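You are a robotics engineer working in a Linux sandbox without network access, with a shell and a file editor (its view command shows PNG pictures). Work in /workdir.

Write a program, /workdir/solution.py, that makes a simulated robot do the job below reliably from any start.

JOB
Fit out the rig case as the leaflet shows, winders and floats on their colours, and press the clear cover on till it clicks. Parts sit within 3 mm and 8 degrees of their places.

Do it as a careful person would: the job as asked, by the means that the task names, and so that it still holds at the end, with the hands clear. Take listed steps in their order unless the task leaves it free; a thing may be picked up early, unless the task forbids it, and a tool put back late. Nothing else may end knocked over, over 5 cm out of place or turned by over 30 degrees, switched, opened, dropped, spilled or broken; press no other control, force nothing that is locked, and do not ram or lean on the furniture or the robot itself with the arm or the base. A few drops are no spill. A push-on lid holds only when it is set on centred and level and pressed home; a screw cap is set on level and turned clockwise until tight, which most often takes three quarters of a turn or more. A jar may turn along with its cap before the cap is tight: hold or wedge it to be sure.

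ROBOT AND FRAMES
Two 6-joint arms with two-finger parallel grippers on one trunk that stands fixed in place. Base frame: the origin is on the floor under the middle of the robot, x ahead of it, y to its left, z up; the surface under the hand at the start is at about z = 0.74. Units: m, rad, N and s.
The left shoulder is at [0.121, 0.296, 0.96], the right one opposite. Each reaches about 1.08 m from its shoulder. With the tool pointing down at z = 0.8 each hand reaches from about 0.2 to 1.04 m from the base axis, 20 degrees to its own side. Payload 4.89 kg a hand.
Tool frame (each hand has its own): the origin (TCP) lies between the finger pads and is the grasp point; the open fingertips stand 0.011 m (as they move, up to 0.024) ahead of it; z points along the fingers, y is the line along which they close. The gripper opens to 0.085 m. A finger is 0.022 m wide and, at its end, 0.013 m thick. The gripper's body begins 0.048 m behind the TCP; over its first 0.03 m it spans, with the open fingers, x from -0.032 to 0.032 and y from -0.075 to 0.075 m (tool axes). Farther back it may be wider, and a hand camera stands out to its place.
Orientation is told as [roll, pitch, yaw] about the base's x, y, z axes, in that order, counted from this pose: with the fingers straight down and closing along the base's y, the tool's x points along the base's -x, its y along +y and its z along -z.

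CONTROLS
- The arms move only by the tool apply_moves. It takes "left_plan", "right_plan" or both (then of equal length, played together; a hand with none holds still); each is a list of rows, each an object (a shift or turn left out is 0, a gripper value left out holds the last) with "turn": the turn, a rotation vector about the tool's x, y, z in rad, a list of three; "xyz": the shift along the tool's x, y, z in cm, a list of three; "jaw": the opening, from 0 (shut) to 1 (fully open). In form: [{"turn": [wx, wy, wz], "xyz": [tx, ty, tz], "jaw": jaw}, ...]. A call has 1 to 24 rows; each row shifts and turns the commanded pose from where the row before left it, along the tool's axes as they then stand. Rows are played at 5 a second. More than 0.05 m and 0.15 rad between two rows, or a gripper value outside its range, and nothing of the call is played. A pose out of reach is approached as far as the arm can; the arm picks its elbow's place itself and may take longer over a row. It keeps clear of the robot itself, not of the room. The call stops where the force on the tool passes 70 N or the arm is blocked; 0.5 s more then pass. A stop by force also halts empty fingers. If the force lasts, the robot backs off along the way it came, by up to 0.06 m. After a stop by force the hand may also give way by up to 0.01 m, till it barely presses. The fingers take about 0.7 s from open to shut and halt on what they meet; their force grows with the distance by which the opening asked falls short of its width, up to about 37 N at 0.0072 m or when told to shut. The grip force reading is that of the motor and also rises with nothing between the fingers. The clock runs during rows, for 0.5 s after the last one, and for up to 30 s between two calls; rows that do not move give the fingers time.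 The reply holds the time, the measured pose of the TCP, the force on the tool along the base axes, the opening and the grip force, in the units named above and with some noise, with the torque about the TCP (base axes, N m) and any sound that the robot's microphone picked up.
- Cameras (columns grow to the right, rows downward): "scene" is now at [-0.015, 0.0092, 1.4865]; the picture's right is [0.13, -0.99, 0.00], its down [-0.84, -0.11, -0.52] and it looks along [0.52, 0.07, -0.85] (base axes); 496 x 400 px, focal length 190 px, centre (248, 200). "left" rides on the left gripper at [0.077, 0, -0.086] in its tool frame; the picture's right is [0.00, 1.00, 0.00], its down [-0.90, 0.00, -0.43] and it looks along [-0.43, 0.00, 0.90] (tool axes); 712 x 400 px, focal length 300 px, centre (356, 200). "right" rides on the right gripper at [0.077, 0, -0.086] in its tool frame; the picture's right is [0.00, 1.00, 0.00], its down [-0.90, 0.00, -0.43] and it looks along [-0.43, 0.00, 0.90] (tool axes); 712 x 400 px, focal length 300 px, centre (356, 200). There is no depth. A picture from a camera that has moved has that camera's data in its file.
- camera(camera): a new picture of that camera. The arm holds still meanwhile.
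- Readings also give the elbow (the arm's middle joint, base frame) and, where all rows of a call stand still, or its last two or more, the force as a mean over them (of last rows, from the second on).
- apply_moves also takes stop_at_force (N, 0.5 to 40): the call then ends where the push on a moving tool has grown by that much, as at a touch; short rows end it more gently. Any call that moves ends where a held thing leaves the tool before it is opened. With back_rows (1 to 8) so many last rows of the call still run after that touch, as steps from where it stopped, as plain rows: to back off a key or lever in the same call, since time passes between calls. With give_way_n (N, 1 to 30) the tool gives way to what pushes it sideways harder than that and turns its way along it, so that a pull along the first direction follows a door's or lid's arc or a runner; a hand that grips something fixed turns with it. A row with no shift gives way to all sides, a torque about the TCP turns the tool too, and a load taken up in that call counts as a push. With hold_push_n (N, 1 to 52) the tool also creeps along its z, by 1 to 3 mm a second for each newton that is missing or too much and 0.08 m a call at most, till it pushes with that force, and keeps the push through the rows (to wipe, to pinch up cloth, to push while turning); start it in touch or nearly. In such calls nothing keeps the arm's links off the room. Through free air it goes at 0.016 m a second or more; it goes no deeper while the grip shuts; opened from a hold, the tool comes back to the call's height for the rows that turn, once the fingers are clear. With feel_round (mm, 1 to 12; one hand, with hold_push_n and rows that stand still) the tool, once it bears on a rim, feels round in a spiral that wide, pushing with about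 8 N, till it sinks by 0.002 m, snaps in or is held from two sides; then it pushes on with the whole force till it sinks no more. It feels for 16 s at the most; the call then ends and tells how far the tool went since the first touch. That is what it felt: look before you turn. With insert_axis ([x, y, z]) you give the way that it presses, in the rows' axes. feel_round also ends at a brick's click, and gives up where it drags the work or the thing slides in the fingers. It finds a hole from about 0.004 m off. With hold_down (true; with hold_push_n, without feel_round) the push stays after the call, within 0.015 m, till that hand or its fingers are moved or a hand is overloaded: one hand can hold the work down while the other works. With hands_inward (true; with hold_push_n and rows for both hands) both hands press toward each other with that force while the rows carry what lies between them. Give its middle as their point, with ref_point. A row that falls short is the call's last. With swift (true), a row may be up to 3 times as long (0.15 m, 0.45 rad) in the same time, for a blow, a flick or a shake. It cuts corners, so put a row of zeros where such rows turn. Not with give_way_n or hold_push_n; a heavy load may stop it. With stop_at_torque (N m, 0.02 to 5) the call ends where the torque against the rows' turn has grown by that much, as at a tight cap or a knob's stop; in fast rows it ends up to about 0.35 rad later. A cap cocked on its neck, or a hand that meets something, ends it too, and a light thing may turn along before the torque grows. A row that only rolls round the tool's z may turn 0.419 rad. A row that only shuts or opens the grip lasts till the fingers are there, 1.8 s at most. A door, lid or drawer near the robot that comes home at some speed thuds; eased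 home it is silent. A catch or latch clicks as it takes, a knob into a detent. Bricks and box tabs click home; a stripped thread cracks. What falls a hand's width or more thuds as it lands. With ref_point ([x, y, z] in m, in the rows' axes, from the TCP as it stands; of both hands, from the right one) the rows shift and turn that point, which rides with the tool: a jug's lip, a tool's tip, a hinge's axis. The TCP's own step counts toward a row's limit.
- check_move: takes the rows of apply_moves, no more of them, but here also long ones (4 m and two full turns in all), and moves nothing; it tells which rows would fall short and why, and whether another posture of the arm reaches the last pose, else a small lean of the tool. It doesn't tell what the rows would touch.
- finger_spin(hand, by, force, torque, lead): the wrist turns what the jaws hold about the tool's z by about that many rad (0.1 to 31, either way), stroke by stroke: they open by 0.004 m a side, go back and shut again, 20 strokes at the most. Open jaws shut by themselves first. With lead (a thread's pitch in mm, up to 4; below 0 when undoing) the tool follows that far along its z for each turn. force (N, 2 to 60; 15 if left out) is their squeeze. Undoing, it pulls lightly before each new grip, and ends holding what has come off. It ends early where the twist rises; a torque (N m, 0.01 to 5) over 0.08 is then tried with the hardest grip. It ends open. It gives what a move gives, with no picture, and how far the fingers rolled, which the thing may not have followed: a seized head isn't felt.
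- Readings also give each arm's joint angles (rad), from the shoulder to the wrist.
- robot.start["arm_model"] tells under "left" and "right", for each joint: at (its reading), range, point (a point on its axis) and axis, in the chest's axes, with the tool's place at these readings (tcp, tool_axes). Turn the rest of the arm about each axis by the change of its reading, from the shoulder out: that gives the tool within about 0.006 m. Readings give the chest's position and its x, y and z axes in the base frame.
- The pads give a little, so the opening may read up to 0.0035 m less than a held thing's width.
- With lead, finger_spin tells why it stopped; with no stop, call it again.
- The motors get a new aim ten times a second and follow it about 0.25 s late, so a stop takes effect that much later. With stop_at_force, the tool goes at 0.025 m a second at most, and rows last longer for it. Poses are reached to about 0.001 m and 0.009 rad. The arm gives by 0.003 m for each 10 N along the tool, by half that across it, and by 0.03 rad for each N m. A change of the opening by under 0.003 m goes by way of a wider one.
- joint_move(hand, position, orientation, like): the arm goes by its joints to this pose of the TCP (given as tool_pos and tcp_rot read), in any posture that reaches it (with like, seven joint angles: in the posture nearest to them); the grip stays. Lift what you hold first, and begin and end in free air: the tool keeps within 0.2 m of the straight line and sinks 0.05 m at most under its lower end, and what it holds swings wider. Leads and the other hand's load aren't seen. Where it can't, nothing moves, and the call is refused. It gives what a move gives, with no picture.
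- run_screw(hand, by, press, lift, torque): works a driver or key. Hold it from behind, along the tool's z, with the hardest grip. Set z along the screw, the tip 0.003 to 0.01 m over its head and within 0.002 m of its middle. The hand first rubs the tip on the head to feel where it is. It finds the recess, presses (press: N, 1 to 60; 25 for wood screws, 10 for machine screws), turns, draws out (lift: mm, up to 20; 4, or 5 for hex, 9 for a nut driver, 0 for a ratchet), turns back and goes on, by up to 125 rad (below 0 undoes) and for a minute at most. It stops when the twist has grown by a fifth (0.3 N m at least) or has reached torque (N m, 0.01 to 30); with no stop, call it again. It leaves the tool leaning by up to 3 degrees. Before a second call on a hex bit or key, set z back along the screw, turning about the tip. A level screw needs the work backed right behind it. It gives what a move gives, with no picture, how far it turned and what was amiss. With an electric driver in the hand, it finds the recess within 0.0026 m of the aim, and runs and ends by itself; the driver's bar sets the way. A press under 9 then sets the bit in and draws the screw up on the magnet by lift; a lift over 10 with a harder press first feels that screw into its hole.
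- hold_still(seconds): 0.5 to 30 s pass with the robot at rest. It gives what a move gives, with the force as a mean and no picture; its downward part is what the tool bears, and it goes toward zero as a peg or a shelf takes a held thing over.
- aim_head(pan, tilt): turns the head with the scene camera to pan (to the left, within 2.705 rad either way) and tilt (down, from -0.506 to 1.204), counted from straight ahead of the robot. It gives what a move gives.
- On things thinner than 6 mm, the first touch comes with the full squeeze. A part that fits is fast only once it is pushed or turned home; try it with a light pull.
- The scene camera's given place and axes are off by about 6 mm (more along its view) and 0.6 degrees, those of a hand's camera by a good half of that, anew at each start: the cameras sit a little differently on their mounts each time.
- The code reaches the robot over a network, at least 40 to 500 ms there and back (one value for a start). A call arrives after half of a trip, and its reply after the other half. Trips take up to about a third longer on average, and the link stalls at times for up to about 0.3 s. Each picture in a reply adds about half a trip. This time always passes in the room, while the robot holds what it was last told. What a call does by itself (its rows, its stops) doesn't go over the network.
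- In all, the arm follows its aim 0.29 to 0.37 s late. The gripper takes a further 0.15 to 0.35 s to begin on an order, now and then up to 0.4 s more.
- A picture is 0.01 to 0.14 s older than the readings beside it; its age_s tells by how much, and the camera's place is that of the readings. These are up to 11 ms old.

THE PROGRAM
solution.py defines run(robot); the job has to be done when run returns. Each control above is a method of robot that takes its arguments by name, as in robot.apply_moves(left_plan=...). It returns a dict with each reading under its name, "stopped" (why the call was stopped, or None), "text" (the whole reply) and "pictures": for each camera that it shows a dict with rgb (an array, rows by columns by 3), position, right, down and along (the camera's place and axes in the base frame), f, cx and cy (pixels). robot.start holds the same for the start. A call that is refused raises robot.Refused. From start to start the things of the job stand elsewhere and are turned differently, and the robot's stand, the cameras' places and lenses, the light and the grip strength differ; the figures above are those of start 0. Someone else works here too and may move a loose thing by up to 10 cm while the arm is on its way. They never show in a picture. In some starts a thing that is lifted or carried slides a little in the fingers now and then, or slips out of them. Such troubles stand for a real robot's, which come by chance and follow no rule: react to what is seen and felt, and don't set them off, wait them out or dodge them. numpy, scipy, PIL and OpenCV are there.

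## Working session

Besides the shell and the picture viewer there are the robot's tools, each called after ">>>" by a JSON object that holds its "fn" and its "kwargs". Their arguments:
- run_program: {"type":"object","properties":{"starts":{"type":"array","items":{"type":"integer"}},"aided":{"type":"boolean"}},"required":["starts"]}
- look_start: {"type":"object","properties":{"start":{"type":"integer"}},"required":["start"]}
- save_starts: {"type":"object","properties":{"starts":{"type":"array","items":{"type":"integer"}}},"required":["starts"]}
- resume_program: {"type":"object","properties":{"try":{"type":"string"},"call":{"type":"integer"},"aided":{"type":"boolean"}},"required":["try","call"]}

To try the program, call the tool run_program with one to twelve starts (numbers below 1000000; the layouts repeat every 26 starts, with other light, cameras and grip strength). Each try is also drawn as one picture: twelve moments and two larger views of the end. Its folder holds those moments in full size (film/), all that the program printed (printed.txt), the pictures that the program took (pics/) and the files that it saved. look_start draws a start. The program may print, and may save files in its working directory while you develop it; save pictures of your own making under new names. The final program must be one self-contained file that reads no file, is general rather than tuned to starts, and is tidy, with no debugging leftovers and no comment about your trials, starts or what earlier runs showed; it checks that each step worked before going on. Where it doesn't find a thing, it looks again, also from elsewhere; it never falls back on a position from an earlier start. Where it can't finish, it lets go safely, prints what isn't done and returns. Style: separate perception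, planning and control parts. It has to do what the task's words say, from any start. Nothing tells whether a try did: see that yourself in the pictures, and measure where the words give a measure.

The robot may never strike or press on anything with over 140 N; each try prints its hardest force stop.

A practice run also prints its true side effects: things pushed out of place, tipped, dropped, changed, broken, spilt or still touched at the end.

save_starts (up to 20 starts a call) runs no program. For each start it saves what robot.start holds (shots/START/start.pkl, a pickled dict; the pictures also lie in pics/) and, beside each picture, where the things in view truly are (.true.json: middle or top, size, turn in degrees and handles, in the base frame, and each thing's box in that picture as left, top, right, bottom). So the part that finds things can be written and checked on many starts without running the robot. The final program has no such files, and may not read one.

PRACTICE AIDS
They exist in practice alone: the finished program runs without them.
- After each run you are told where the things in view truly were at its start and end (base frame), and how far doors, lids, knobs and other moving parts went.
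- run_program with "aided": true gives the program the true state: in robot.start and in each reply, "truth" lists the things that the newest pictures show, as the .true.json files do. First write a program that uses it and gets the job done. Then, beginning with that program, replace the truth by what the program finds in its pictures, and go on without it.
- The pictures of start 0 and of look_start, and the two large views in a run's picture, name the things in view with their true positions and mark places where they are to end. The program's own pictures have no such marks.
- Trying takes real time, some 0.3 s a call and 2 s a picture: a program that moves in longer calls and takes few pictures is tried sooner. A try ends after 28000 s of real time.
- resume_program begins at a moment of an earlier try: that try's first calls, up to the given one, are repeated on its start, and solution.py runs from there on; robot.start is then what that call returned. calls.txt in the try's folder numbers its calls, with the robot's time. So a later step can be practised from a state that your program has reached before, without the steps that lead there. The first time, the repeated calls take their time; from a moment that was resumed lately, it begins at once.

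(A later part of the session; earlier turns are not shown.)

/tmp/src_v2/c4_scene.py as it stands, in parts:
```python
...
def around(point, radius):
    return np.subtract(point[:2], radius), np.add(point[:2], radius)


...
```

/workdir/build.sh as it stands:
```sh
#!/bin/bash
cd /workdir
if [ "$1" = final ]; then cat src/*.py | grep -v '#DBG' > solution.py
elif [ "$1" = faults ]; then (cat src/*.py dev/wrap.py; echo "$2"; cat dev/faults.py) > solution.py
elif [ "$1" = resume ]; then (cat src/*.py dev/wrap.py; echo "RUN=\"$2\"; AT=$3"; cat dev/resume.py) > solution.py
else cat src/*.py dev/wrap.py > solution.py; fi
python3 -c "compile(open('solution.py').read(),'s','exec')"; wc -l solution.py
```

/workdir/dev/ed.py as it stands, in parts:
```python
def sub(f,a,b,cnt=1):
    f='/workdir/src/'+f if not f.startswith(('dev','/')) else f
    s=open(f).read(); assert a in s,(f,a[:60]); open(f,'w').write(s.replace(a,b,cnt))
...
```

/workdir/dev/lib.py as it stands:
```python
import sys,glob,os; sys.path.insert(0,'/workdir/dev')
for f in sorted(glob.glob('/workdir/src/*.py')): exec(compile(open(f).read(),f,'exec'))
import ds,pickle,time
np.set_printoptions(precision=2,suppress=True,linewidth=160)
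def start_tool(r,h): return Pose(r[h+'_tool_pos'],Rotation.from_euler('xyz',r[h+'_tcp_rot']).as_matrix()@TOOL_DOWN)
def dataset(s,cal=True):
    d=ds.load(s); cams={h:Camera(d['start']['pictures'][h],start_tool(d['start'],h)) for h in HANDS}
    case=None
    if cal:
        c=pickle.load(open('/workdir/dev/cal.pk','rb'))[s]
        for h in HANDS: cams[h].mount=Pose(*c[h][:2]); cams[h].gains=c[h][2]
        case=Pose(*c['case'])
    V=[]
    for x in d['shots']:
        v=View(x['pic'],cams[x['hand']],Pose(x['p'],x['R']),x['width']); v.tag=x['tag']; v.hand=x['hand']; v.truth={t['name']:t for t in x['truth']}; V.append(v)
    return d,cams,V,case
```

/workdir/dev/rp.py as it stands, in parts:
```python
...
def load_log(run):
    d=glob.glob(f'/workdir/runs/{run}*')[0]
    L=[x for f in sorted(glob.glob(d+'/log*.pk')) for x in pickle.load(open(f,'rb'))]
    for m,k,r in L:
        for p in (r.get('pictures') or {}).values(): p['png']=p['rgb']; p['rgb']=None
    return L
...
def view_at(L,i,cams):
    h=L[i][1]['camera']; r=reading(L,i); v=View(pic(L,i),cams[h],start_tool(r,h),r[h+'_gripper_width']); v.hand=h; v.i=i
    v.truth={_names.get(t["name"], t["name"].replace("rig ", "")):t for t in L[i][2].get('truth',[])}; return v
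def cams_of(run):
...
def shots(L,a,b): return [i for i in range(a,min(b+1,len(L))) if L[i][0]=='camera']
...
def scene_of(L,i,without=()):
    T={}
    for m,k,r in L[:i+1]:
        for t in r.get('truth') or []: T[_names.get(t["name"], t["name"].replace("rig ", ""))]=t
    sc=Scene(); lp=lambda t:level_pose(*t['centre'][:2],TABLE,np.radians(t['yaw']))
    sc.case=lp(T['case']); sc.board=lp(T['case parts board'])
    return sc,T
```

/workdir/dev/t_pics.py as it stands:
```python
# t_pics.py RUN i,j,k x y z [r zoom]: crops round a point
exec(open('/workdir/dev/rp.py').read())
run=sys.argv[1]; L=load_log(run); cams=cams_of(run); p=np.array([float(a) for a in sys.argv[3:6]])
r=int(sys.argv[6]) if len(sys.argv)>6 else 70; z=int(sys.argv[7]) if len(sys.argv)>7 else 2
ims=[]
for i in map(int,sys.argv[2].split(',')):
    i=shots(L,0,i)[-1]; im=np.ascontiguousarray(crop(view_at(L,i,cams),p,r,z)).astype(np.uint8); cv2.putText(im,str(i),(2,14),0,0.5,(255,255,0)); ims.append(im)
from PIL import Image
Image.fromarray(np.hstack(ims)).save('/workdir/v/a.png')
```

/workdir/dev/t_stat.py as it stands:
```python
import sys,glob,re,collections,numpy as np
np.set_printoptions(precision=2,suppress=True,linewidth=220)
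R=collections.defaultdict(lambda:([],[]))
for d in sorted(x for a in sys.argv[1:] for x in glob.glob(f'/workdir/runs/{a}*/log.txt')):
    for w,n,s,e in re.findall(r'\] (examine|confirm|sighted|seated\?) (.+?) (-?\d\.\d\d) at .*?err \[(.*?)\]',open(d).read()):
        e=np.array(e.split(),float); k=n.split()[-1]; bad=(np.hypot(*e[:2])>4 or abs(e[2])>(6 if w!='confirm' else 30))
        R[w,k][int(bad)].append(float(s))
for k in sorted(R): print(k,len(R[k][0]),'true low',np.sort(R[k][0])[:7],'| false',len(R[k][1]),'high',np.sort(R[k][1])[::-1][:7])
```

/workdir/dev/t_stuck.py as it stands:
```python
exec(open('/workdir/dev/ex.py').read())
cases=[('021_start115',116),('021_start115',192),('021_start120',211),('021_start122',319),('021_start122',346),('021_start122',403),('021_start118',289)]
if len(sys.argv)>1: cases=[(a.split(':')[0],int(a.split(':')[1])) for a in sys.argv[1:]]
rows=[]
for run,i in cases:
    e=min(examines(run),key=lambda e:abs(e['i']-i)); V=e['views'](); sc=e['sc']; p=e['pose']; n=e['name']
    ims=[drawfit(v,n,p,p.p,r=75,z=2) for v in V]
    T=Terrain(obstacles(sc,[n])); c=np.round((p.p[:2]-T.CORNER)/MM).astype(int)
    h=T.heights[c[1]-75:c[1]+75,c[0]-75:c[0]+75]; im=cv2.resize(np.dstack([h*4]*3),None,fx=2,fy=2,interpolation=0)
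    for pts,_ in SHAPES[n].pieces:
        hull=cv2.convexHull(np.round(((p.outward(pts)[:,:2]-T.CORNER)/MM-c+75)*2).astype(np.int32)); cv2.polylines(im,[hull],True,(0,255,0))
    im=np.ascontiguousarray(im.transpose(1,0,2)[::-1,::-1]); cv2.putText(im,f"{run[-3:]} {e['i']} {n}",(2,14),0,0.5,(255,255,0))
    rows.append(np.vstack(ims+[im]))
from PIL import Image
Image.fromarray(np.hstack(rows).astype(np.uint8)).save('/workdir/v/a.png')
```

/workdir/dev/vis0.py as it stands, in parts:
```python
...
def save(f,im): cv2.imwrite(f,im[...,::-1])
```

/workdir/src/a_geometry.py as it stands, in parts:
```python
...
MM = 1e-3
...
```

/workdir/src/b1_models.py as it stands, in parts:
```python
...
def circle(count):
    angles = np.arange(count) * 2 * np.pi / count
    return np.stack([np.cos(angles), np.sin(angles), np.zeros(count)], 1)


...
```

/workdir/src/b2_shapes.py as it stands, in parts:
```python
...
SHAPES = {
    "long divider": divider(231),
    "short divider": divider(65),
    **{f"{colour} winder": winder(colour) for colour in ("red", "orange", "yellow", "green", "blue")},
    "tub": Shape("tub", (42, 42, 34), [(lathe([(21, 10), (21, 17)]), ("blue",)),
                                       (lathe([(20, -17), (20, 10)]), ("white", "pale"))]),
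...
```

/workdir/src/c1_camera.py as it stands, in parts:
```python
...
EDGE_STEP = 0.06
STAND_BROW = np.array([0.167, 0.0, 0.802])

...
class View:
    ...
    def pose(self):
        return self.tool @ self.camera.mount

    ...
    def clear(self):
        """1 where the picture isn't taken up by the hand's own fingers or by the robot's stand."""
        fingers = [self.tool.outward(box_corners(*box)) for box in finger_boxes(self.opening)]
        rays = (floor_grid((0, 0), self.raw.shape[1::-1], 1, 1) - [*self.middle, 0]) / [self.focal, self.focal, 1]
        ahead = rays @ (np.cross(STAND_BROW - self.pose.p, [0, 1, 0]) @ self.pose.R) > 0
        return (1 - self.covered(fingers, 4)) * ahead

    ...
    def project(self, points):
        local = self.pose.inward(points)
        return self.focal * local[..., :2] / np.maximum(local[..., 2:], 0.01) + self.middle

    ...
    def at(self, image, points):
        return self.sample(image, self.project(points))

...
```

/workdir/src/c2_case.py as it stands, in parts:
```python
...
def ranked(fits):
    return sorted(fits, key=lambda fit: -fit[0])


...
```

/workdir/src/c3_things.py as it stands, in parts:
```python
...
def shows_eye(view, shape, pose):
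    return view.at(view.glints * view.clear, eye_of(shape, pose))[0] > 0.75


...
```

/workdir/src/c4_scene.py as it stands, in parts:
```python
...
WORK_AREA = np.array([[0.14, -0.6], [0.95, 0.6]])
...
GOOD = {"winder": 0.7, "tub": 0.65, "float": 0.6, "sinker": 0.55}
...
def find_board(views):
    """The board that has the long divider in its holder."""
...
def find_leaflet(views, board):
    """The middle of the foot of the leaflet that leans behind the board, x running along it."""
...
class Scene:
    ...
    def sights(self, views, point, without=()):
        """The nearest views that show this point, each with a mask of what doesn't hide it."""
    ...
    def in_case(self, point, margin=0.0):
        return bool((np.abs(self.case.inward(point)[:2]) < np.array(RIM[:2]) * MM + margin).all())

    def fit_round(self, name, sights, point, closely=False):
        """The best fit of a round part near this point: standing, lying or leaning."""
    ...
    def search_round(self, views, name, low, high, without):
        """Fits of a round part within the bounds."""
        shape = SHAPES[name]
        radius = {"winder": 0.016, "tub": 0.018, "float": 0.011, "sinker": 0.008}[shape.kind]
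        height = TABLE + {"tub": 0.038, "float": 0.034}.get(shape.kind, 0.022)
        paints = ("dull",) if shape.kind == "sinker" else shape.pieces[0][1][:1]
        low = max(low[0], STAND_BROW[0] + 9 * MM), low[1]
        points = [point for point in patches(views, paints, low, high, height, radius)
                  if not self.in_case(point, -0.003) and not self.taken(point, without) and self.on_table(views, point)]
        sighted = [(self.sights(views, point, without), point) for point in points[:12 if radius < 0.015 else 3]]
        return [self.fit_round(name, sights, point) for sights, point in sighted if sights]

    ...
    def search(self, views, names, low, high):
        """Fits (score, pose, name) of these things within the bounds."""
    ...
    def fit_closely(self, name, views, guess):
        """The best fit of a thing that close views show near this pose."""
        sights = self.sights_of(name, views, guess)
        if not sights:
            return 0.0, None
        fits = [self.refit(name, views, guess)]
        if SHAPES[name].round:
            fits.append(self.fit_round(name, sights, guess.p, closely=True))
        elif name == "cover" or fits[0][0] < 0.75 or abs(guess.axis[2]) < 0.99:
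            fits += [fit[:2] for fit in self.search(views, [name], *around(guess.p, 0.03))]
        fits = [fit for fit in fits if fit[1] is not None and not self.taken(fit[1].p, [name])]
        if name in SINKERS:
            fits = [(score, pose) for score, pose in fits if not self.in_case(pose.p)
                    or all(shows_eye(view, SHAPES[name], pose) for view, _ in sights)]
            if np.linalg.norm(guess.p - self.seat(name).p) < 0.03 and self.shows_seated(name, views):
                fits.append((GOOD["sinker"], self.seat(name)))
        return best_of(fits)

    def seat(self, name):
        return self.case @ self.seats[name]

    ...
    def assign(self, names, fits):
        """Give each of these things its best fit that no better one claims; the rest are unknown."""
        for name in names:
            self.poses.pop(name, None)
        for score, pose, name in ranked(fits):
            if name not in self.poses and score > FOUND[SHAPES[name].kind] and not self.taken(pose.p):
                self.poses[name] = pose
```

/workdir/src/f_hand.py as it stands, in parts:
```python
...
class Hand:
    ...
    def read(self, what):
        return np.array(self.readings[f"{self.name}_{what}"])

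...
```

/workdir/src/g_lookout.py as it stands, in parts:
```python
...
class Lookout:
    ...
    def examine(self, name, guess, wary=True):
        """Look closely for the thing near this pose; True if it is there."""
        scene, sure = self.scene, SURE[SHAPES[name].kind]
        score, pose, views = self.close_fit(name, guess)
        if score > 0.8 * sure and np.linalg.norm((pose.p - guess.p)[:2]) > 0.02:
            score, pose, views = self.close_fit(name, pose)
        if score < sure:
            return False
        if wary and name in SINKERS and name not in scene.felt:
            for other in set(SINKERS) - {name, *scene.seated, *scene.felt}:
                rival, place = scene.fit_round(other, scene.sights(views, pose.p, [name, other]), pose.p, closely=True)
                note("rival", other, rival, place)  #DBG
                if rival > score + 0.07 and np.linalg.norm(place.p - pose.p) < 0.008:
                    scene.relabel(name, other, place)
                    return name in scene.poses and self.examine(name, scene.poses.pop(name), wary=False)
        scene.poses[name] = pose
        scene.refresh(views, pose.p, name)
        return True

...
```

```bash
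cd /workdir; for s in 24 17 4; do echo == $s; grep -v "survey\|case case\|rival" runs/026_start$s/log.txt | cut -c1-160 | head -70; done
```

```text
== 24
case [np.float64(0.9), np.float64(0.97)]
calibrated right 6 0.89
calibrated left 5 0.89
  [67] leaflet case leaflet 0.00 at [ 774.3 -106.3  873. ] tilt 0.0 yaw -93.9 | err [ 1.3 -0.3  0. ] true tilt 0 yaw -94.0
  [74] examine cover 0.78 at [ 547.1 -284.7  782. ] tilt 0.0 yaw 83.7 | err [0.1 0.3 0. ] true tilt 0 yaw -97.0
  [80] examine orange winder 0.96 at [ 496.  -120.3  749.3] tilt 0.7 yaw -1.3 | err [-0.  -0.3  1.3] true tilt 90 yaw 32.0
   plan left 31.3 0.0 refused 0
   drag [-1.04 -0.16 -1.52] [18.48  7.65  0.  ]
   dragged [18.06  7.14 -1.72] [-0.6 -0.5  2.4]
  [89] FORCED drag orange winder True
  [95] examine orange winder 0.96 at [ 515.2 -113.3  749.2] tilt 1.0 yaw -1.8 | err [-0.8 -0.3  1.2] true tilt 90 yaw -155.0
   plan left 10.3 2.0 refused 0
  [101] confirm orange winder 0.76 at [ 515.3 -112.2  749.6] tilt 5.7 yaw -0.9 | err [-0.7  0.8  1.6] true tilt 90 yaw -155.0
   width 0.052 0.052000000000000005 35.2
  [104] gripped orange winder 0.00 at [ 514.9 -113.2  749.2] tilt 1.0 yaw -121.8 | err [-0.1 -0.2  1.2] true tilt 90 yaw 10.0
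   set down False [-0.02  0.52 -0.36]
  [117] examine orange winder 0.93 at [ 431.1 -126.5  766.6] tilt 89.7 yaw -96.9 | err [0.1 0.5 0.6] true tilt 135 yaw -1.0
   plan left 3.9 0 refused 0
  [123] confirm orange winder 0.76 at [ 431.2 -126.5  767.6] tilt 89.4 yaw 96.8 | err [0.2 0.5 1.6] true tilt 135 yaw -1.0
   width 0.0163 0.016 36.3
  [126] gripped orange winder 0.00 at [ 430.6 -126.5  766.6] tilt 90.3 yaw 178.9 | err [-0.4  0.5  0.6] true tilt 135 yaw -1.0
  [129] held orange winder 0.00 at [ 297.8 -351.5  857.4] tilt 90.0 yaw 172.1 | err [-0.2  0.5  0.4] true tilt 135 yaw 80.0
  [131] held orange winder 0.00 at [ 298.5 -352.   793. ] tilt 90.0 yaw 172.1 | err [0.5 0.  1. ] true tilt 135 yaw 80.0
   thread False [0. 0. 0.] [-0.22 -0.69  0.79] [0.  0.2 0.7]
  [139] seated? orange winder 0.73 at [ 298.4 -352.7  771. ] tilt 90.0 yaw -118.3 | err [0.4 0.3 0. ] true tilt 135 yaw 80.0
  [145] examine large sinker 0.56 at [589.8 135.  751. ] tilt 90.0 yaw 14.9 | err [-0.2 -0.  -0. ] true tilt 90 yaw 91.0
   plan left 31.1 0.0 refused 0
   drag [ 0.47  1.41 -0.59] [18.48 -7.65  0.  ]
   dragged [18.97 -6.39 -0.49] [-1.8  1.6  4.1]
  [156] FORCED drag large sinker True
  [162] examine large sinker 0.61 at [607.6 128.7 751. ] tilt 90.0 yaw 3.8 | err [ 0.6  0.7 -0. ] true tilt 90 yaw 91.0
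   plan left 6.8 3.0 refused 0
  [168] confirm large sinker 0.52 at [607.9 128.5 751. ] tilt 90.0 yaw -99.6 | err [ 0.9  0.5 -0. ] true tilt 90 yaw 91.0
   width 0.0217 0.022 35.9
  [172] gripped large sinker 0.00 at [607.6 128.8 751. ] tilt 90.0 yaw 1.5 | err [ 0.6 -0.2  0. ] true tilt 90 yaw 91.0
   set down False [-0.16 -0.03  0.1 ]
  [186] examine large sinker 0.75 at [ 430.5 -130.3  751.1] tilt 90.1 yaw -0.2 | err [ 0.5 -0.3  0.1] true tilt 90 yaw -90.0
   plan left 10.3 2.0 refused 0
  [192] confirm large sinker 0.50 at [ 429.2 -130.6  751.1] tilt 90.1 yaw 0.2 | err [-0.8 -0.6  0.1] true tilt 90 yaw -90.0
   width 0.0214 0.022 35.5
  [195] gripped large sinker 0.00 at [ 430.5 -130.3  751.1] tilt 90.1 yaw -0.2 | err [ 0.5 -0.3  0.1] true tilt 90 yaw -90.0
   set down True [-0.59  0.32 -0.42]
  [208] examine large sinker 0.71 at [ 429.2 -129.8  762. ] tilt 0.0 yaw 4.9 | err [ 0.2  0.2 -0. ] true tilt 0 yaw 49.0
   plan left 3.3 0.0 refused 0
  [214] confirm large sinker 0.58 at [ 429.1 -129.7  762. ] tilt 0.0 yaw 20.9 | err [ 0.1  0.3 -0. ] true tilt 0 yaw 49.0
   width 0.0218 0.022 35.9
  [218] gripped large sinker 0.00 at [ 429.7 -129.1  762. ] tilt 0.0 yaw -40.1 | err [-0.3 -0.1 -0. ] true tilt 0 yaw 49.0
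  [221] held large sinker 0.00 at [ 380.1 -316.5  853.6] tilt 0.3 yaw -55.0 | err [ 0.1  0.5 -0.4] true tilt 0 yaw 34.0
  [223] held large sinker 0.00 at [ 379.1 -318.4  788.4] tilt 0.3 yaw -55.0 | err [0.1 0.6 0.4] true tilt 0 yaw 34.0
   thread False [0. 0. 0.] [-0.    0.29 -0.3 ] [ 0.   0.2 -0.3]
   eye large sinker [True]
  [237] seated? orange winder 0.81 at [ 298.2 -353.   771. ] tilt 90.0 yaw 78.8 | err [ 0.2 -0.   0. ] true tilt 135 yaw 80.0
   eye large sinker [True, True]
  [243] seated? orange winder 0.84 at [ 298.1 -353.1  771. ] tilt 90.0 yaw -100.8 | err [ 0.1 -0.1  0. ] true tilt 135 yaw 80.0
   eye large sinker [True, True]
  [249] seated? orange winder 0.84 at [ 298.  -353.2  771. ] tilt 90.0 yaw 75.7 | err [-0.  -0.2  0. ] true tilt 135 yaw 80.0
   eye large sinker [True, True]
Not in place: long divider, short divider, red winder, yellow winder, green winder, blue winder, tub, small sinker, medium sinker, orange float, white float, co
 cpu 57
== 17
case [np.float64(0.8), np.float64(0.88)]
calibrated right 6 0.87
calibrated left 4 0.89
  [64] leaflet case leaflet 0.00 at [836.9 171.7 873. ] tilt 0.0 yaw -49.0 | err [-1.1  2.7 -0. ] true tilt 0 yaw -49.0
  [134] examine cover 0.22 at [206.8 281.2 802. ] tilt 0.0 yaw 90.1 | err [-593.2  391.2   20. ] true tilt 0 yaw -45.0
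  [145] sighted cover 0.70 at [178.1 382.6 808.5] tilt 12.1 yaw -90.1 | err [-621.9  492.6   26.5] true tilt 0 yaw -45.0
  [145] examine cover none
  [145] sighted cover 0.69 at [183.6 367.3 827.7] tilt 12.2 yaw -90.0 | err [-616.4  477.3   45.7] true tilt 0 yaw -45.0
  [189] examine cover none
  [189] sighted cover 0.66 at [179.6 429.4 813.3] tilt 13.4 yaw -91.8 | err [-620.4  539.4   31.3] true tilt 0 yaw -45.0
  [189] examine cover none
  [209] sighted cover 0.58 at [187.1 -13.2 784.7] tilt 27.3 yaw -86.8 | err [-612.9   96.8    2.7] true tilt 0 yaw -45.0
  [217] examine cover 0.18 at [183.1 -43.8 782. ] tilt 0.0 yaw -90.1 | err [-616.9   66.2    0. ] true tilt 0 yaw -45.0
  [217] sighted cover 0.42 at [197.8 106.4 803.9] tilt 27.8 yaw -91.0 | err [-602.2  216.4   21.9] true tilt 0 yaw -45.0
  [223] examine cover 0.24 at [193.  136.1 802. ] tilt 0.0 yaw 90.0 | err [-607.   246.1   20. ] true tilt 0 yaw -45.0
  [223] sighted cover 0.35 at [ 665.7 -328.3  779. ] tilt 55.4 yaw -8.5 | err [-134.3 -218.3   -3. ] true tilt 0 yaw -45.0
  [230] examine cover 0.12 at [ 696.1 -301.5  802. ] tilt 0.0 yaw 44.0 | err [-103.9 -191.5   20. ] true tilt 0 yaw -45.0
  [242] sighted cover 0.76 at [ 800.9 -107.9  782.7] tilt 4.4 yaw -44.8 | err [0.9 2.1 0.7] true tilt 0 yaw -45.0
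  [248] examine cover 0.76 at [ 799.4 -110.4  782. ] tilt 0.0 yaw -45.0 | err [-0.6 -0.4 -0. ] true tilt 0 yaw -45.0
   board moved [ 1.78 -2.69 -0.  ]
  [254] examine green winder 0.90 at [476.  238.1 775. ] tilt 89.1 yaw -26.1 | err [-0.   0.1 -0. ] true tilt 0 yaw 50.0
   plan right 3.6 0 refused 0
  [260] confirm green winder 0.70 at [475.1 238.8 776.1] tilt 89.5 yaw 138.7 | err [-0.9  0.8  1.1] true tilt 0 yaw 50.0
   width 0.0159 0.016 32.8
  [264] gripped green winder 0.00 at [476.4 238.7 775. ] tilt 89.1 yaw 50.7 | err [ 0.4 -0.3 -0. ] true tilt 0 yaw 51.0
   set down False [-1.64  0.18  0.29]
  [280] examine medium sinker none
  [289] sighted medium sinker 0.30 at [212.7  98.2 749. ] tilt 90.0 yaw -126.1 | err [-330.3  261.2   -0. ] true tilt 90 yaw -136.0
  [289] sighted medium sinker 0.26 at [206.   91.6 749. ] tilt 90.0 yaw -9.7 | err [-337.   254.6   -0. ] true tilt 90 yaw -136.0
  [289] sighted medium sinker 0.26 at [202.8  42.8 749. ] tilt 90.0 yaw -29.2 | err [-340.2  205.8   -0. ] true tilt 90 yaw -136.0
  [311] sighted medium sinker 0.58 at [ 160.2 -224.6  749. ] tilt 90.0 yaw -96.6 | err [-382.8  -61.6   -0. ] true tilt 90 yaw -136.0
  [324] examine medium sinker none
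  [324] sighted medium sinker 0.57 at [ 159.4 -129.3  749. ] tilt 90.0 yaw -97.3 | err [-383.6   33.7   -0. ] true tilt 90 yaw -136.0
  [330] examine medium sinker none
  [330] sighted medium sinker 0.55 at [159.  141.2 749. ] tilt 90.0 yaw 124.0 | err [-384.   304.2    0. ] true tilt 90 yaw -136.0
  [339] examine medium sinker none
  [351] sighted medium sinker 0.51 at [ 543.1 -161.9  749. ] tilt 90.0 yaw -48.4 | err [ 0.1  1.1 -0. ] true tilt 90 yaw -136.0
  [357] examine medium sinker 0.38 at [ 542.9 -161.9  749. ] tilt 90.0 yaw 135.6 | err [-0.1  1.1 -0. ] true tilt 90 yaw -136.0
  [357] sighted medium sinker 0.32 at [ 437.  -124.7  749. ] tilt 90.0 yaw 100.6 | err [-106.    38.3    0. ] true tilt 90 yaw -136.0
  [357] sighted medium sinker 0.32 at [ 688.4 -366.1  754. ] tilt 90.0 yaw 134.5 | err [ 145.4 -203.1    5. ] true tilt 90 yaw -136.0
   eye medium sinker [False, False, False, False, False]
  [372] sighted medium sinker 0.48 at [ 619.  -275.3  759. ] tilt 148.6 yaw 56.4 | err [  76.  -112.3   10. ] true tilt 90 yaw -136.0
  [378] examine medium sinker none
  [378] sighted medium sinker 0.44 at [ 588.8 -243.2  778.2] tilt 14.6 yaw 83.2 | err [ 45.8 -80.2  29.2] true tilt 90 yaw -136.0
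   eye medium sinker [False, False]
  [384] examine medium sinker none
  [384] sighted medium sinker 0.39 at [ 584.9 -247.2  765. ] tilt 0.0 yaw 2.8 | err [ 41.9 -84.2  16. ] true tilt 90 yaw -136.0
   eye medium sinker [False, False]
  [390] examine medium sinker none
medium sinker: it can't be found
  [422] sighted medium sinker 0.54 at [159.  219.2 749. ] tilt 90.0 yaw 96.2 | err [-384.   382.2    0. ] true tilt 90 yaw -136.0
  [431] examine medium sinker none
  [431] sighted medium sinker 0.53 at [159.4 270.5 749. ] tilt 90.0 yaw 99.2 | err [-383.6  433.5   -0. ] true tilt 90 yaw -136.0
  [446] examine medium sinker none
  [446] sighted medium sinker 0.52 at [159.3 257.5 749. ] tilt 90.0 yaw -86.9 | err [-383.7  420.5    0. ] true tilt 90 yaw -136.0
  [454] examine medium sinker none
  [468] sighted medium sinker 0.50 at [ 543.  -161.9  749. ] tilt 90.0 yaw 134.5 | err [ 0.   1.1 -0. ] true tilt 90 yaw -136.0
  [474] examine medium sinker 0.45 at [ 542.6 -162.3  749. ] tilt 90.0 yaw 74.3 | err [-0.4  0.7 -0. ] true tilt 90 yaw -136.0
  [474] FORCED drag medium sinker False
   plan right 9.1 4.5 refused 0
  [480] confirm medium sinker 0.43 at [ 543.9 -162.9  749. ] tilt 90.0 yaw 117.0 | err [ 0.9  0.1 -0. ] true tilt 90 yaw -136.0
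   width 0.0176 0.018000000000000002 32.6
  [484] gripped medium sinker 0.00 at [ 542.8 -162.   749. ] tilt 90.0 yaw 135.5 | err [-1.2  1.  -0. ] true tilt 90 yaw -134.0
   set down False [0.33 0.68 0.2 ]
  [497] examine medium sinker 0.83 at [580.7 -59.9 756.8] tilt 83.0 yaw -51.0 | err [ 0.7  0.1 -1.2] true tilt 90 yaw 151.0
   plan right 11.1 3.0 refused 0
  [503] confirm medium sinker 0.60 at [580.6 -59.4 756.8] tilt 83.0 yaw -49.9 | err [ 0.6  0.6 -1.2] true tilt 90 yaw 151.0
   width 0.0177 0.018000000000000002 32.9
  [506] gripped medium sinker 0.00 at [580.1 -59.5 756.8] tilt 83.0 yaw -120.8 | err [ 0.1  0.5 -1.2] true tilt 90 yaw 149.0
   set down False [-0.01 -0.49  0.1 ]
== 4
case [np.float64(0.87), np.float64(0.89)]
calibrated right 6 0.82
calibrated left 5 0.92
  [67] leaflet case leaflet 0.00 at [902.5 -51.2 873. ] tilt 0.0 yaw -92.0 | err [-1.5 -1.2  0. ] true tilt 0 yaw -92.0
  [74] examine cover 0.82 at [ 647.  -246.2  782. ] tilt 0.0 yaw 88.5 | err [-0.  -0.2 -0. ] true tilt 0 yaw 88.0
  [80] examine yellow winder 0.90 at [448.7 261.2 775.6] tilt 90.5 yaw 56.7 | err [-0.3  0.2  0.6] true tilt 0 yaw 155.0
   plan left 3.5 0 refused 0
  [86] confirm yellow winder 0.72 at [448.8 261.1 775.7] tilt 89.6 yaw 66.9 | err [-0.2  0.1  0.7] true tilt 0 yaw 155.0
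   width 0.0162 0.016 27.9
  [89] gripped yellow winder 0.00 at [449.1 261.1 775.6] tilt 90.5 yaw -25.3 | err [0.1 0.1 0.6] true tilt 0 yaw 154.0
   set down False [ 0.88 -0.94  0.49]
  [102] examine blue winder 0.93 at [570.7 -71.  775.8] tilt 89.8 yaw 118.3 | err [-0.3 -0.   0.8] true tilt 0 yaw 49.0
   plan right 3.5 0 refused 0
  [110] confirm blue winder 0.71 at [570.  -69.8 776.8] tilt 89.8 yaw 132.1 | err [-1.   1.2  1.8] true tilt 0 yaw 49.0
   width 0.0158 0.016 27.6
  [114] gripped blue winder 0.00 at [570.7 -71.  775.8] tilt 89.8 yaw 48.3 | err [-0.3  0.   0.8] true tilt 0 yaw 48.0
   set down False [-0.45 -1.    1.  ]
  [127] examine small sinker 0.78 at [587.4 283.1 747.9] tilt 105.3 yaw -150.9 | err [-0.6  0.1  0.9] true tilt 90 yaw -178.0
   plan right 35.4 0.0 refused 0
  [136] FORCED drag small sinker True
  [142] examine small sinker 0.74 at [587.3 283.3 747.9] tilt 105.3 yaw -151.1 | err [-0.7  0.3  0.9] true tilt 90 yaw -178.0
   plan left 11.8 2.5 refused 1
   plan left 11.4 2.5 refused 0
  [155] confirm small sinker 0.53 at [587.4 283.3 747.9] tilt 105.3 yaw -145.8 | err [-0.6  0.3  0.9] true tilt 90 yaw -178.0
   width 0.0141 0.014 27.8
  [160] gripped small sinker 0.00 at [587.1 283.3 747.9] tilt 105.3 yaw -93.4 | err [0.1 0.3 0.9] true tilt 90 yaw -178.0
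   set down False [ 4.06 -2.06  0.65]
  [173] examine small sinker 0.59 at [410.5 -63.5 767. ] tilt 0.0 yaw 9.7 | err [ 0.5  0.5 -0. ] true tilt 0 yaw 34.0
   plan left 3.2 0.0 refused 0
  [179] confirm small sinker 0.36 at [410.7 -63.7 767. ] tilt 0.0 yaw 15.8 | err [ 0.7  0.3 -0. ] true tilt 0 yaw 34.0
   width 0.014 0.014 27.9
  [184] gripped small sinker 0.00 at [410.5 -63.5 767. ] tilt 0.0 yaw -35.3 | err [-0.5 -0.5  0. ] true tilt 0 yaw 34.0
  [187] held small sinker 0.00 at [ 395.2 -174.9  850.2] tilt 0.2 yaw -43.6 | err [0.2 0.1 0.2] true tilt 0 yaw 25.0
  [189] held small sinker 0.00 at [ 396.2 -175.7  785. ] tilt 0.2 yaw -43.6 | err [0.2 0.3 0. ] true tilt 0 yaw 25.0
   thread True [0. 0. 0.] [-0.06 -0.44  0.9 ] [0.1 0.2 0.5]
   eye small sinker [True]
   eye small sinker [True, True]
   eye small sinker [True, True]
   eye small sinker [True, True]
Not in place: long divider, short divider, red winder, orange winder, yellow winder, green winder, blue winder, tub, medium sinker, large sinker, orange float, 
 cpu 43
```

```bash
cd /workdir && ./build.sh >/dev/null && cp solution.py dev/sol_026.py && timeout 500 python3 dev/dump.py 026_start17 dev/sol_026.py 474 && python3 dev/t_stuck.py 026_start17:357 026_start17:474 024_start173:436; python3 dev/t_stat.py 022 023 024
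```

```text
026_start17 11 326 of 565
('confirm', 'cover') 29 true low [0.71 0.76 0.77 0.78 0.78 0.78 0.78] | false 0 high []
('confirm', 'divider') 57 true low [0.81 0.84 0.84 0.85 0.86 0.86 0.87] | false 13 high [0.88 0.87 0.86 0.86 0.84 0.84 0.83]
('confirm', 'float') 73 true low [0.43 0.44 0.46 0.47 0.48 0.49 0.51] | false 0 high []
('confirm', 'sinker') 141 true low [0.   0.16 0.17 0.17 0.19 0.2  0.2 ] | false 4 high [0.27 0.23 0.21 0.15]
('confirm', 'tub') 33 true low [0.58 0.62 0.69 0.69 0.7  0.71 0.71] | false 0 high []
('confirm', 'winder') 217 true low [0.48 0.55 0.58 0.59 0.64 0.65 0.65] | false 0 high []
('examine', 'cover') 65 true low [0.65 0.65 0.66 0.69 0.7  0.72 0.73] | false 6 high [0.19 0.09 0.05 0.05 0.01 0.01]
('examine', 'divider') 74 true low [0.46 0.51 0.53 0.59 0.59 0.62 0.62] | false 0 high []
('examine', 'float') 73 true low [0.55 0.58 0.58 0.59 0.59 0.61 0.61] | false 1 high [0.01]
('examine', 'sinker') 160 true low [0.38 0.38 0.39 0.4  0.41 0.41 0.42] | false 31 high [0.59 0.55 0.5  0.48 0.48 0.48 0.47]
('examine', 'tub') 39 true low [0.49 0.51 0.52 0.52 0.54 0.74 0.75] | false 1 high [0.35]
('examine', 'winder') 229 true low [0.67 0.68 0.68 0.69 0.7  0.7  0.7 ] | false 4 high [0.55 0.5  0.15 0.14]
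('seated?', 'cover') 27 true low [0. 0. 0. 0. 0. 0. 0.] | false 0 high []
('seated?', 'divider') 154 true low [0.53 0.55 0.56 0.56 0.58 0.59 0.59] | false 0 high []
('seated?', 'float') 158 true low [0.31 0.32 0.37 0.39 0.44 0.47 0.47] | false 0 high []
('seated?', 'sinker') 223 true low [0.22 0.23 0.24 0.24 0.25 0.25 0.25] | false 0 high []
('seated?', 'tub') 74 true low [0.61 0.62 0.62 0.63 0.63 0.63 0.63] | false 0 high []
('seated?', 'winder') 378 true low [0.51 0.52 0.53 0.53 0.54 0.54 0.55] | false 0 high []
('sighted', 'cover') 3 true low [0.78 0.86 0.88] | false 6 high [0.42 0.42 0.4  0.1  0.1  0.1 ]
('sighted', 'float') 1 true low [0.66] | false 0 high []
('sighted', 'sinker') 16 true low [0.38 0.38 0.39 0.39 0.4  0.4  0.41] | false 107 high [0.56 0.55 0.55 0.55 0.54 0.54 0.53]
('sighted', 'tub') 5 true low [0.67 0.68 0.69 0.73 0.85] | false 4 high [0.24 0.18 0.18 0.17]
('sighted', 'winder') 3 true low [0.74 0.83 0.91] | false 9 high [0.24 0.24 0.21 0.14 0.13 0.13 0.13]Traceback (most recent call last):
  File "/workdir/dev/t_stuck.py", line 7, in <module>
    ims=[drawfit(v,n,p,p.p,r=75,z=2) for v in V]
                       ^^^
AttributeError: 'NoneType' object has no attribute 'p'
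```

View /workdir/v/a.png

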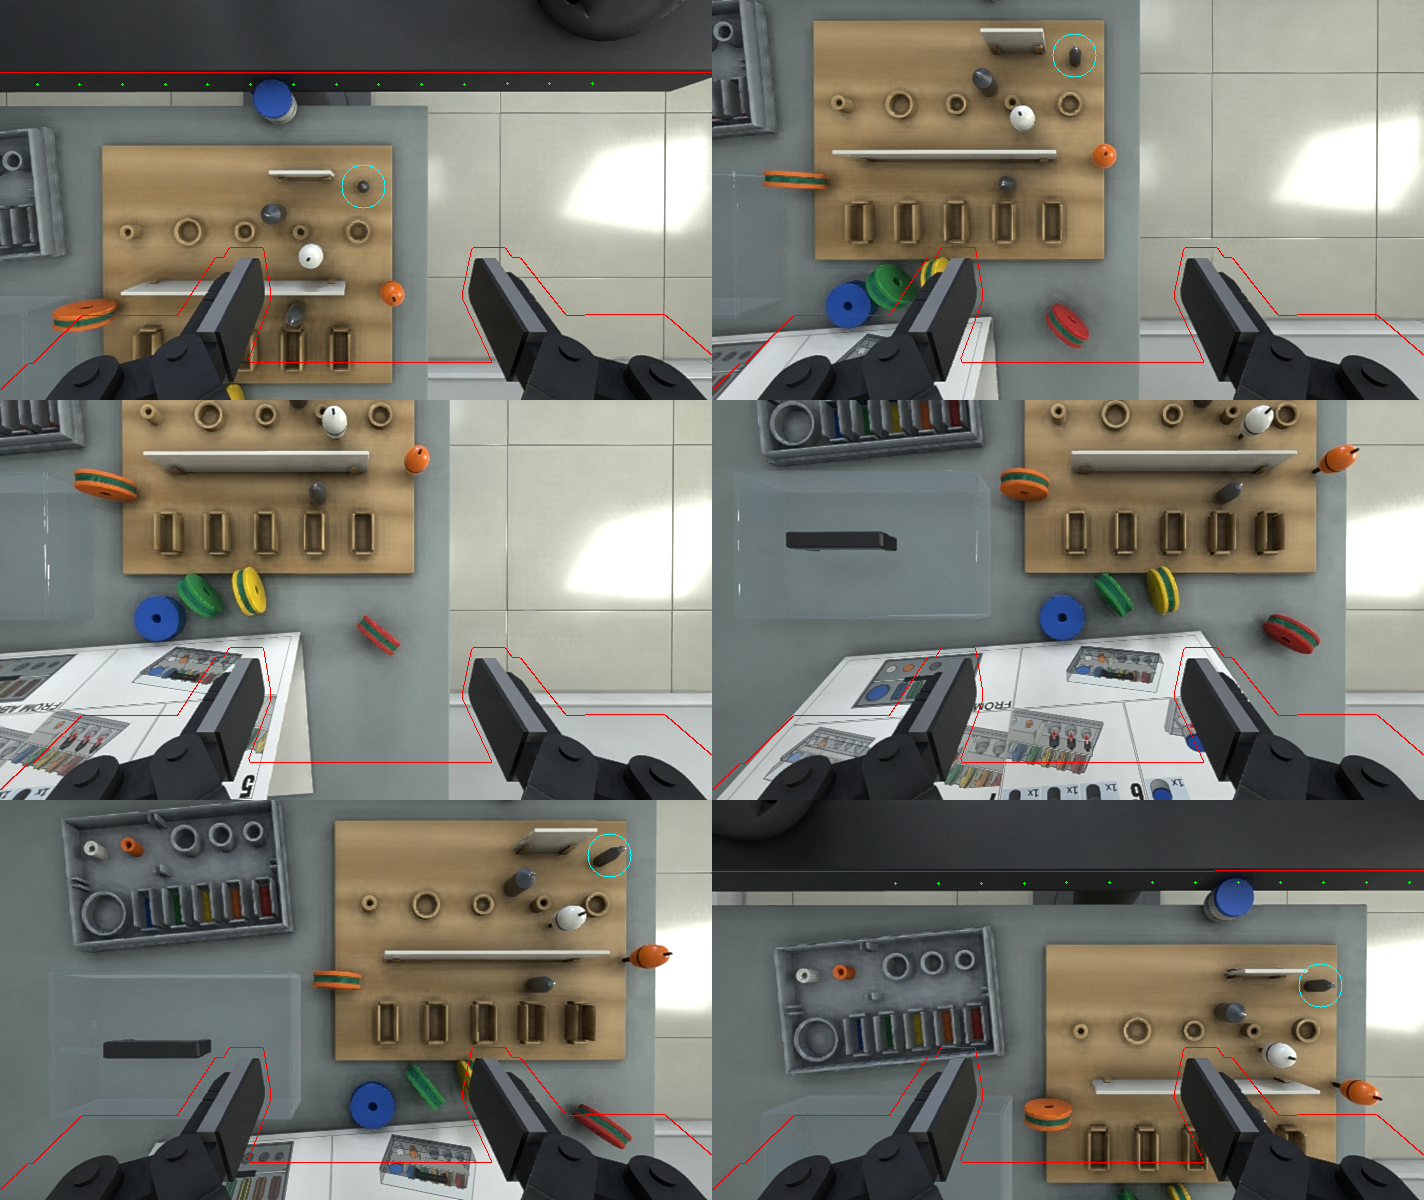

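```bash
cd /workdir && grep -n camera runs/026_start17/calls.txt | awk -F'[: ]' '$2>351 && $2<358 || $2>468 && $2<481 {printf "%s,",$2}'; python3 dev/t_pics.py 026_start17 354,357,471,474,480 0.543 -0.163 0.749 75 2
```

```text
354,357,471,474,480,
```

View /workdir/v/a.png

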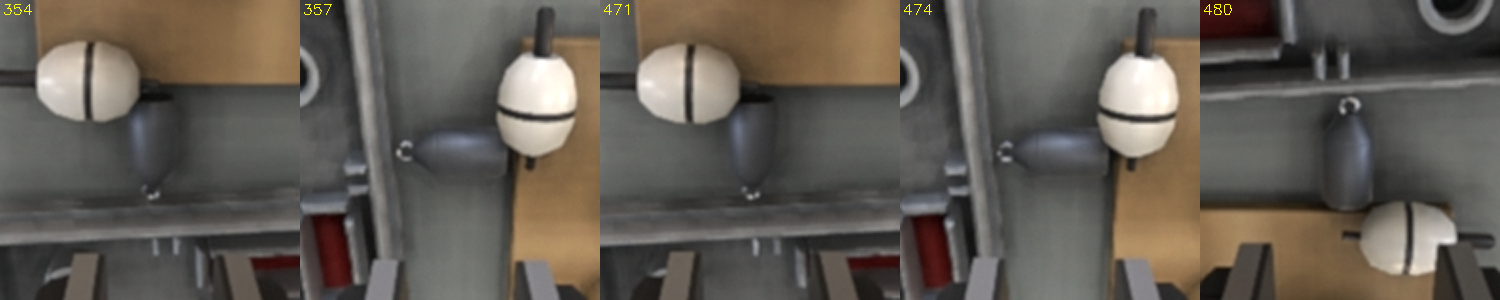

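```bash
cd /workdir && cat > /tmp/ed3.py <<'E'
exec(open('/workdir/dev/ed.py').read())
sub('c1_camera.py','STAND_BROW = np.array([0.167, 0.0, 0.802])','STAND_EDGES = np.array([[0.168, 0.0, 0.802], [0.169, 0.0, 0.76]])')
sub('c1_camera.py','''        ahead = rays @ (np.cross(STAND_BROW - self.pose.p, [0, 1, 0]) @ self.pose.R) > 0
''','''        ahead = (rays @ (np.cross(STAND_EDGES - self.pose.p, [0, 1, 0]) @ self.pose.R).T > 0).all(2)
''')
sub('c4_scene.py','STAND_BROW[0] + 9 * MM','STAND_EDGES[1, 0] + 7 * MM')
sub('c4_scene.py','''            fits = [(score, pose) for score, pose in fits if not self.in_case(pose.p)
                    or all(shows_eye(view, SHAPES[name], pose) for view, _ in sights)]
''','''            eyes = [all(shows_eye(view, SHAPES[name], pose) for view, _ in sights) for _, pose in fits]
            fits = [(score + 0.08 * eye, pose) for (score, pose), eye in zip(fits, eyes) if eye or not self.in_case(pose.p)]
''')
sub('c4_scene.py','fits.append((GOOD["sinker"], self.seat(name)))','fits.append((0.6, self.seat(name)))')
sub('g_lookout.py','scene.fit_round(other, scene.sights(views, pose.p, [name, other]), pose.p, closely=True)','scene.fit_closely(other, views, pose)')
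E
python3 /tmp/ed3.py; python3 dev/t_ex.py "sinker|tub" 024_start173 023_start178 021_start122 021_start120| cut -c1-120; cat > /tmp/p.py <<'E'
exec(open('/workdir/dev/ex.py').read())
for run in ('024_start173','024_start178','026_start17'):
    L=load_log(run); cams=cams_of(run); lf=[int(a) for a in __import__('re').findall(r'\[(\d+)\] leaflet',open(f'/workdir/runs/{run}/log.txt').read())][0]
    V=[view_at(L,i,cams) for i in shots(L,0,lf)]; over=[v for v in V if v.pose.p[2]>1.2]; sur=[v for v in V if 1.08<v.pose.p[2]<1.12]
    sc,T=scene_of(L,len(L)-1); sc,T=scene_of(L,lf); sc.board=find_board(over); sc.leaflet=find_leaflet(over+sur,sc.board)
    print(run,len(over),len(sur),[(round(s,2),p.p) for s,p,_ in ranked(sc.search(over,['cover'],*WORK_AREA))])
    for kinds in (("winder", "tub"), ("float",), ("sinker",)):
        names=[n for n in SHAPES if SHAPES[n].kind in kinds]; fits=sc.search(sur,names,*around(sc.board.p,0.32)); sc.assign(names,fits)
    print([(n[:3],round(s,2),p.p) for s,p,n in ranked(fits)[:9]]); print({n:round(np.linalg.norm(p.p-T[n]['centre'])*1000) for n,p in sc.poses.items() if n in T})
E
python3 /tmp/p.py
```

```text
73 305 tub 0.78 [ 0.2 -0.6 -1.2] tilt 1 | was 0.78 [ 0.2 -0.6 -1.2] tilt 1 | tt 0 0
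73 334 small  0.73 [-0.1 -0.2 -0. ] tilt 0 | was 0.64 [-0.1 -0.2 -0. ] tilt 0 | tt 0 0
73 358 medium none | was none | tt 90 0
73 367 medium 0.06 [-366.7  584.1   -0. ] tilt 90 | was none | tt 90 0
73 367 medium 0.02 [-381.7  552.7    0. ] tilt 90 | was none | tt 90 1
73 367 medium 0.02 [-383.   525.6   -0. ] tilt 90 | was none | tt 90 0
73 395 medium none | was none | tt 90 0
73 410 medium none | was none | tt 90 0
73 416 medium none | was none | tt 90 0
73 436 medium 0.64 [-0.1  0.6 -0. ] tilt 90 | was 0.56 [-0.1  0.6 -0. ] tilt 90 | tt 90 0
73 458 medium 0.75 [ 0.7 -0.3  0. ] tilt 90 | was 0.75 [ 0.7 -0.3  0. ] tilt 90 | tt 90 0
73 480 medium 0.79 [ 0.9  0.5 -3.3] tilt 5 | was 0.71 [ 0.9  0.5 -3.3] tilt 5 | tt 0 0
   eye medium sinker [True, True]
73 516 medium 0.60 [ 0.3 -1.   0. ] tilt 0 | was 0.44 [-0.4 -0.5 -0. ] tilt 156 | tt 0 1
   eye medium sinker [True, True]
73 522 medium 0.60 [ 0.2 -0.5  0. ] tilt 0 | was 0.42 [-0.3 -0.2  0.5] tilt 154 | tt 0 1
78 305 tub 0.74 [ 1.2 -0.2 -1.7] tilt 2 | was 0.52 [ 0.3  0.1 -0. ] tilt 0 | tt 0 0
78 320 tub 0.75 [ 1.  -0.2 -1.6] tilt 1 | was 0.52 [-0.3  0.  -0.5] tilt 5 | tt 0 0
78 344 tub 0.72 [-0. -0.  0.] tilt 0 | was 0.49 [0.1 0.1 0. ] tilt 0 | tt 0 0
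78 385 small  0.74 [-0.2  0.1 -0. ] tilt 0 | was 0.66 [-0.2  0.1 -0. ] tilt 0 | tt 0 0
78 414 medium 0.81 [0.1 0.1 0. ] tilt 0 | was 0.73 [0.1 0.1 0. ] tilt 0 | tt 0 0
78 446 large  0.77 [ 0.2  0.1 -0. ] tilt 0 | was 0.69 [ 0.2  0.1 -0. ] tilt 0 | tt 0 0
78 554 tub 0.73 [ 1.  -0.2 -1.3] tilt 2 | was 0.51 [-0.4  0.   0.3] tilt 3 | tt 0 0
78 623 tub 0.78 [-0.1  0.1 -0. ] tilt 0 | was 0.54 [-0.1  0.1 -0. ] tilt 0 | tt 0 0
024_start173 4 6 [(np.float64(0.79), array([ 0.81, -0.11,  0.77])), (np.float64(0.78), array([ 0.81, -0.11,  0.76])), (np.float64(0.71), array([ 0.8 , -0.11,  0.78])), (np.float64(0.43), array([ 0.79, -0.12,  0.8 ])), (np.float64(0.43), array([ 0.6 , -0.29,  0.8 ])), (np.float64(0.42), array([ 0.64, -0.33,  0.78])), (np.float64(0.39), array([ 0.66, -0.34,  0.82])), (np.float64(0.35), array([ 0.59, -0.29,  0.81])), (np.float64(0.07), array([ 0.21, -0.07,  0.78])), (np.float64(0.06), array([ 0.19, -0.08,  0.78])), (np.float64(0.06), array([ 0.18, -0.07,  0.76])), (np.float64(0.05), array([ 0.22, -0.08,  0.8 ]))]
[('lar', np.float64(0.6), array([ 0.4 , -0.07,  0.77])), ('sma', np.float64(0.55), array([0.27, 0.07, 0.77])), ('med', np.float64(0.51), array([0.16, 0.31, 0.75])), ('lar', np.float64(0.49), array([0.16, 0.29, 0.75])), ('med', np.float64(0.49), array([ 0.54, -0.16,  0.75])), ('med', np.float64(0.49), array([ 0.4 , -0.07,  0.77])), ('lar', np.float64(0.48), array([0.16, 0.26, 0.75])), ('sma', np.float64(0.47), array([0.16, 0.25, 0.75])), ('lar', np.float64(0.47), array([ 0.81, -0.1 ,  0.75]))]
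{'green winder': 1, 'blue winder': 1, 'tub': 0, 'yellow winder': 1, 'red winder': 1, 'orange winder': 1, 'orange float': 0, 'white float': 1, 'large sinker': 0, 'small sinker': 1, 'medium sinker': 611}
024_start178 4 6 [(np.float64(0.77), array([ 0.49, -0.29,  0.78])), (np.float64(0.76), array([ 0.48, -0.29,  0.78])), (np.float64(0.7), array([ 0.48, -0.29,  0.78])), (np.float64(0.41), array([ 0.48, -0.28,  0.8 ])), (np.float64(0.41), array([ 0.24, -0.31,  0.78])), (np.float64(0.35), array([ 0.26, -0.3 ,  0.78])), (np.float64(0.33), array([ 0.21, -0.07,  0.78])), (np.float64(0.31), array([ 0.22, -0.08,  0.8 ])), (np.float64(0.25), array([ 0.49, -0.25,  0.78])), (np.float64(0.22), array([ 0.48, -0.23,  0.8 ])), (np.float64(0.2), array([ 0.19, -0.06,  0.77])), (np.float64(0.16), array([ 0.16, -0.06,  0.81]))]
[('lar', np.float64(0.68), array([0.31, 0.08, 0.77])), ('sma', np.float64(0.61), array([0.28, 0.18, 0.77])), ('med', np.float64(0.6), array([0.42, 0.1 , 0.77])), ('sma', np.float64(0.45), array([0.42, 0.11, 0.77])), ('med', np.float64(0.44), array([0.31, 0.08, 0.77])), ('med', np.float64(0.35), array([0.28, 0.18, 0.77])), ('sma', np.float64(0.34), array([ 0.59, -0.09,  0.75])), ('lar', np.float64(0.34), array([0.42, 0.1 , 0.77])), ('med', np.float64(0.33), array([ 0.49, -0.28,  0.76]))]
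{'red winder': 0, 'yellow winder': 1, 'orange winder': 1, 'green winder': 1, 'blue winder': 1, 'tub': 7, 'orange float': 1, 'white float': 3, 'large sinker': 0, 'small sinker': 0, 'medium sinker': 0}
026_start17 4 6 [(np.float64(0.83), array([ 0.82, -0.11,  0.76])), (np.float64(0.83), array([ 0.8 , -0.11,  0.8 ])), (np.float64(0.5), array([ 0.8 , -0.11,  0.78])), (np.float64(0.26), array([ 0.78, -0.11,  0.8 ])), (np.float64(0.11), array([0.21, 0.08, 0.78])), (np.float64(0.09), array([ 0.21, -0.08,  0.78])), (np.float64(0.08), array([ 0.22, -0.08,  0.8 ])), (np.float64(0.07), array([0.22, 0.08, 0.8 ])), (np.float64(0.06), array([0.22, 0.08, 0.78])), (np.float64(0.05), array([0.23, 0.08, 0.79])), (np.float64(0.03), array([ 0.23, -0.08,  0.79])), (np.float64(0.03), array([ 0.21, -0.08,  0.77]))]
[('lar', np.float64(0.65), array([ 0.4 , -0.07,  0.77])), ('sma', np.float64(0.58), array([0.27, 0.07, 0.77])), ('sma', np.float64(0.55), array([0.16, 0.31, 0.75])), ('lar', np.float64(0.55), array([0.16, 0.18, 0.75])), ('lar', np.float64(0.55), array([0.16, 0.3 , 0.75])), ('sma', np.float64(0.55), array([0.16, 0.25, 0.75])), ('med', np.float64(0.55), array([0.16, 0.31, 0.75])), ('lar', np.float64(0.55), array([0.16, 0.25, 0.75])), ('sma', np.float64(0.55), array([0.16, 0.25, 0.75]))]
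{'tub': 1, 'blue winder': 1, 'green winder': 1, 'yellow winder': 1, 'orange winder': 1, 'red winder': 2, 'orange float': 0, 'white float': 1, 'large sinker': 1, 'small sinker': 2, 'medium sinker': 611}Traceback (most recent call last):
  File "/workdir/dev/t_ex.py", line 4, in <module>
    for e in examines(run):
             ~~~~~~~~^^^^^
  File "<string>", line 9, in examines
IndexError: list index out of range
```

```bash
cd /workdir && cat > /tmp/p.py <<'E'
exec(open('/workdir/dev/rp.py').read())
run='026_start17'; L=load_log(run); cams=cams_of(run); ims=[]
for i in shots(L,40,64):
    v=view_at(L,i,cams)
    if not 1.08<v.pose.p[2]<1.12 or v.at(np.ones_like(v.clear),np.array([[0.16,0.31,0.749]]))[0]<1: continue
    im=np.ascontiguousarray((np.clip(v.raw*1.5,0,255)).astype(np.uint8)); e=cv2.Canny((v.clear*255).astype(np.uint8),50,100)>0; im[e]=(255,0,0)
    for y in np.arange(-0.3,0.5,0.05):
        p=v.project(np.array([0.16,y,0.749])); cv2.circle(im,(int(p[0]),int(p[1])),1,(0,255,0),-1)
    ims.append(im); print(i,v.pose.p)
from PIL import Image
Image.fromarray(np.hstack(ims[:2])).save('/workdir/v/a.png')
E
python3 /tmp/p.py
```

```text
Traceback (most recent call last):
  File "/tmp/p.py", line 11, in <module>
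    Image.fromarray(np.hstack(ims[:2])).save('/workdir/v/a.png')
                    ~~~~~~~~~^^^^^^^^^
ValueError: need at least one array to concatenate
```

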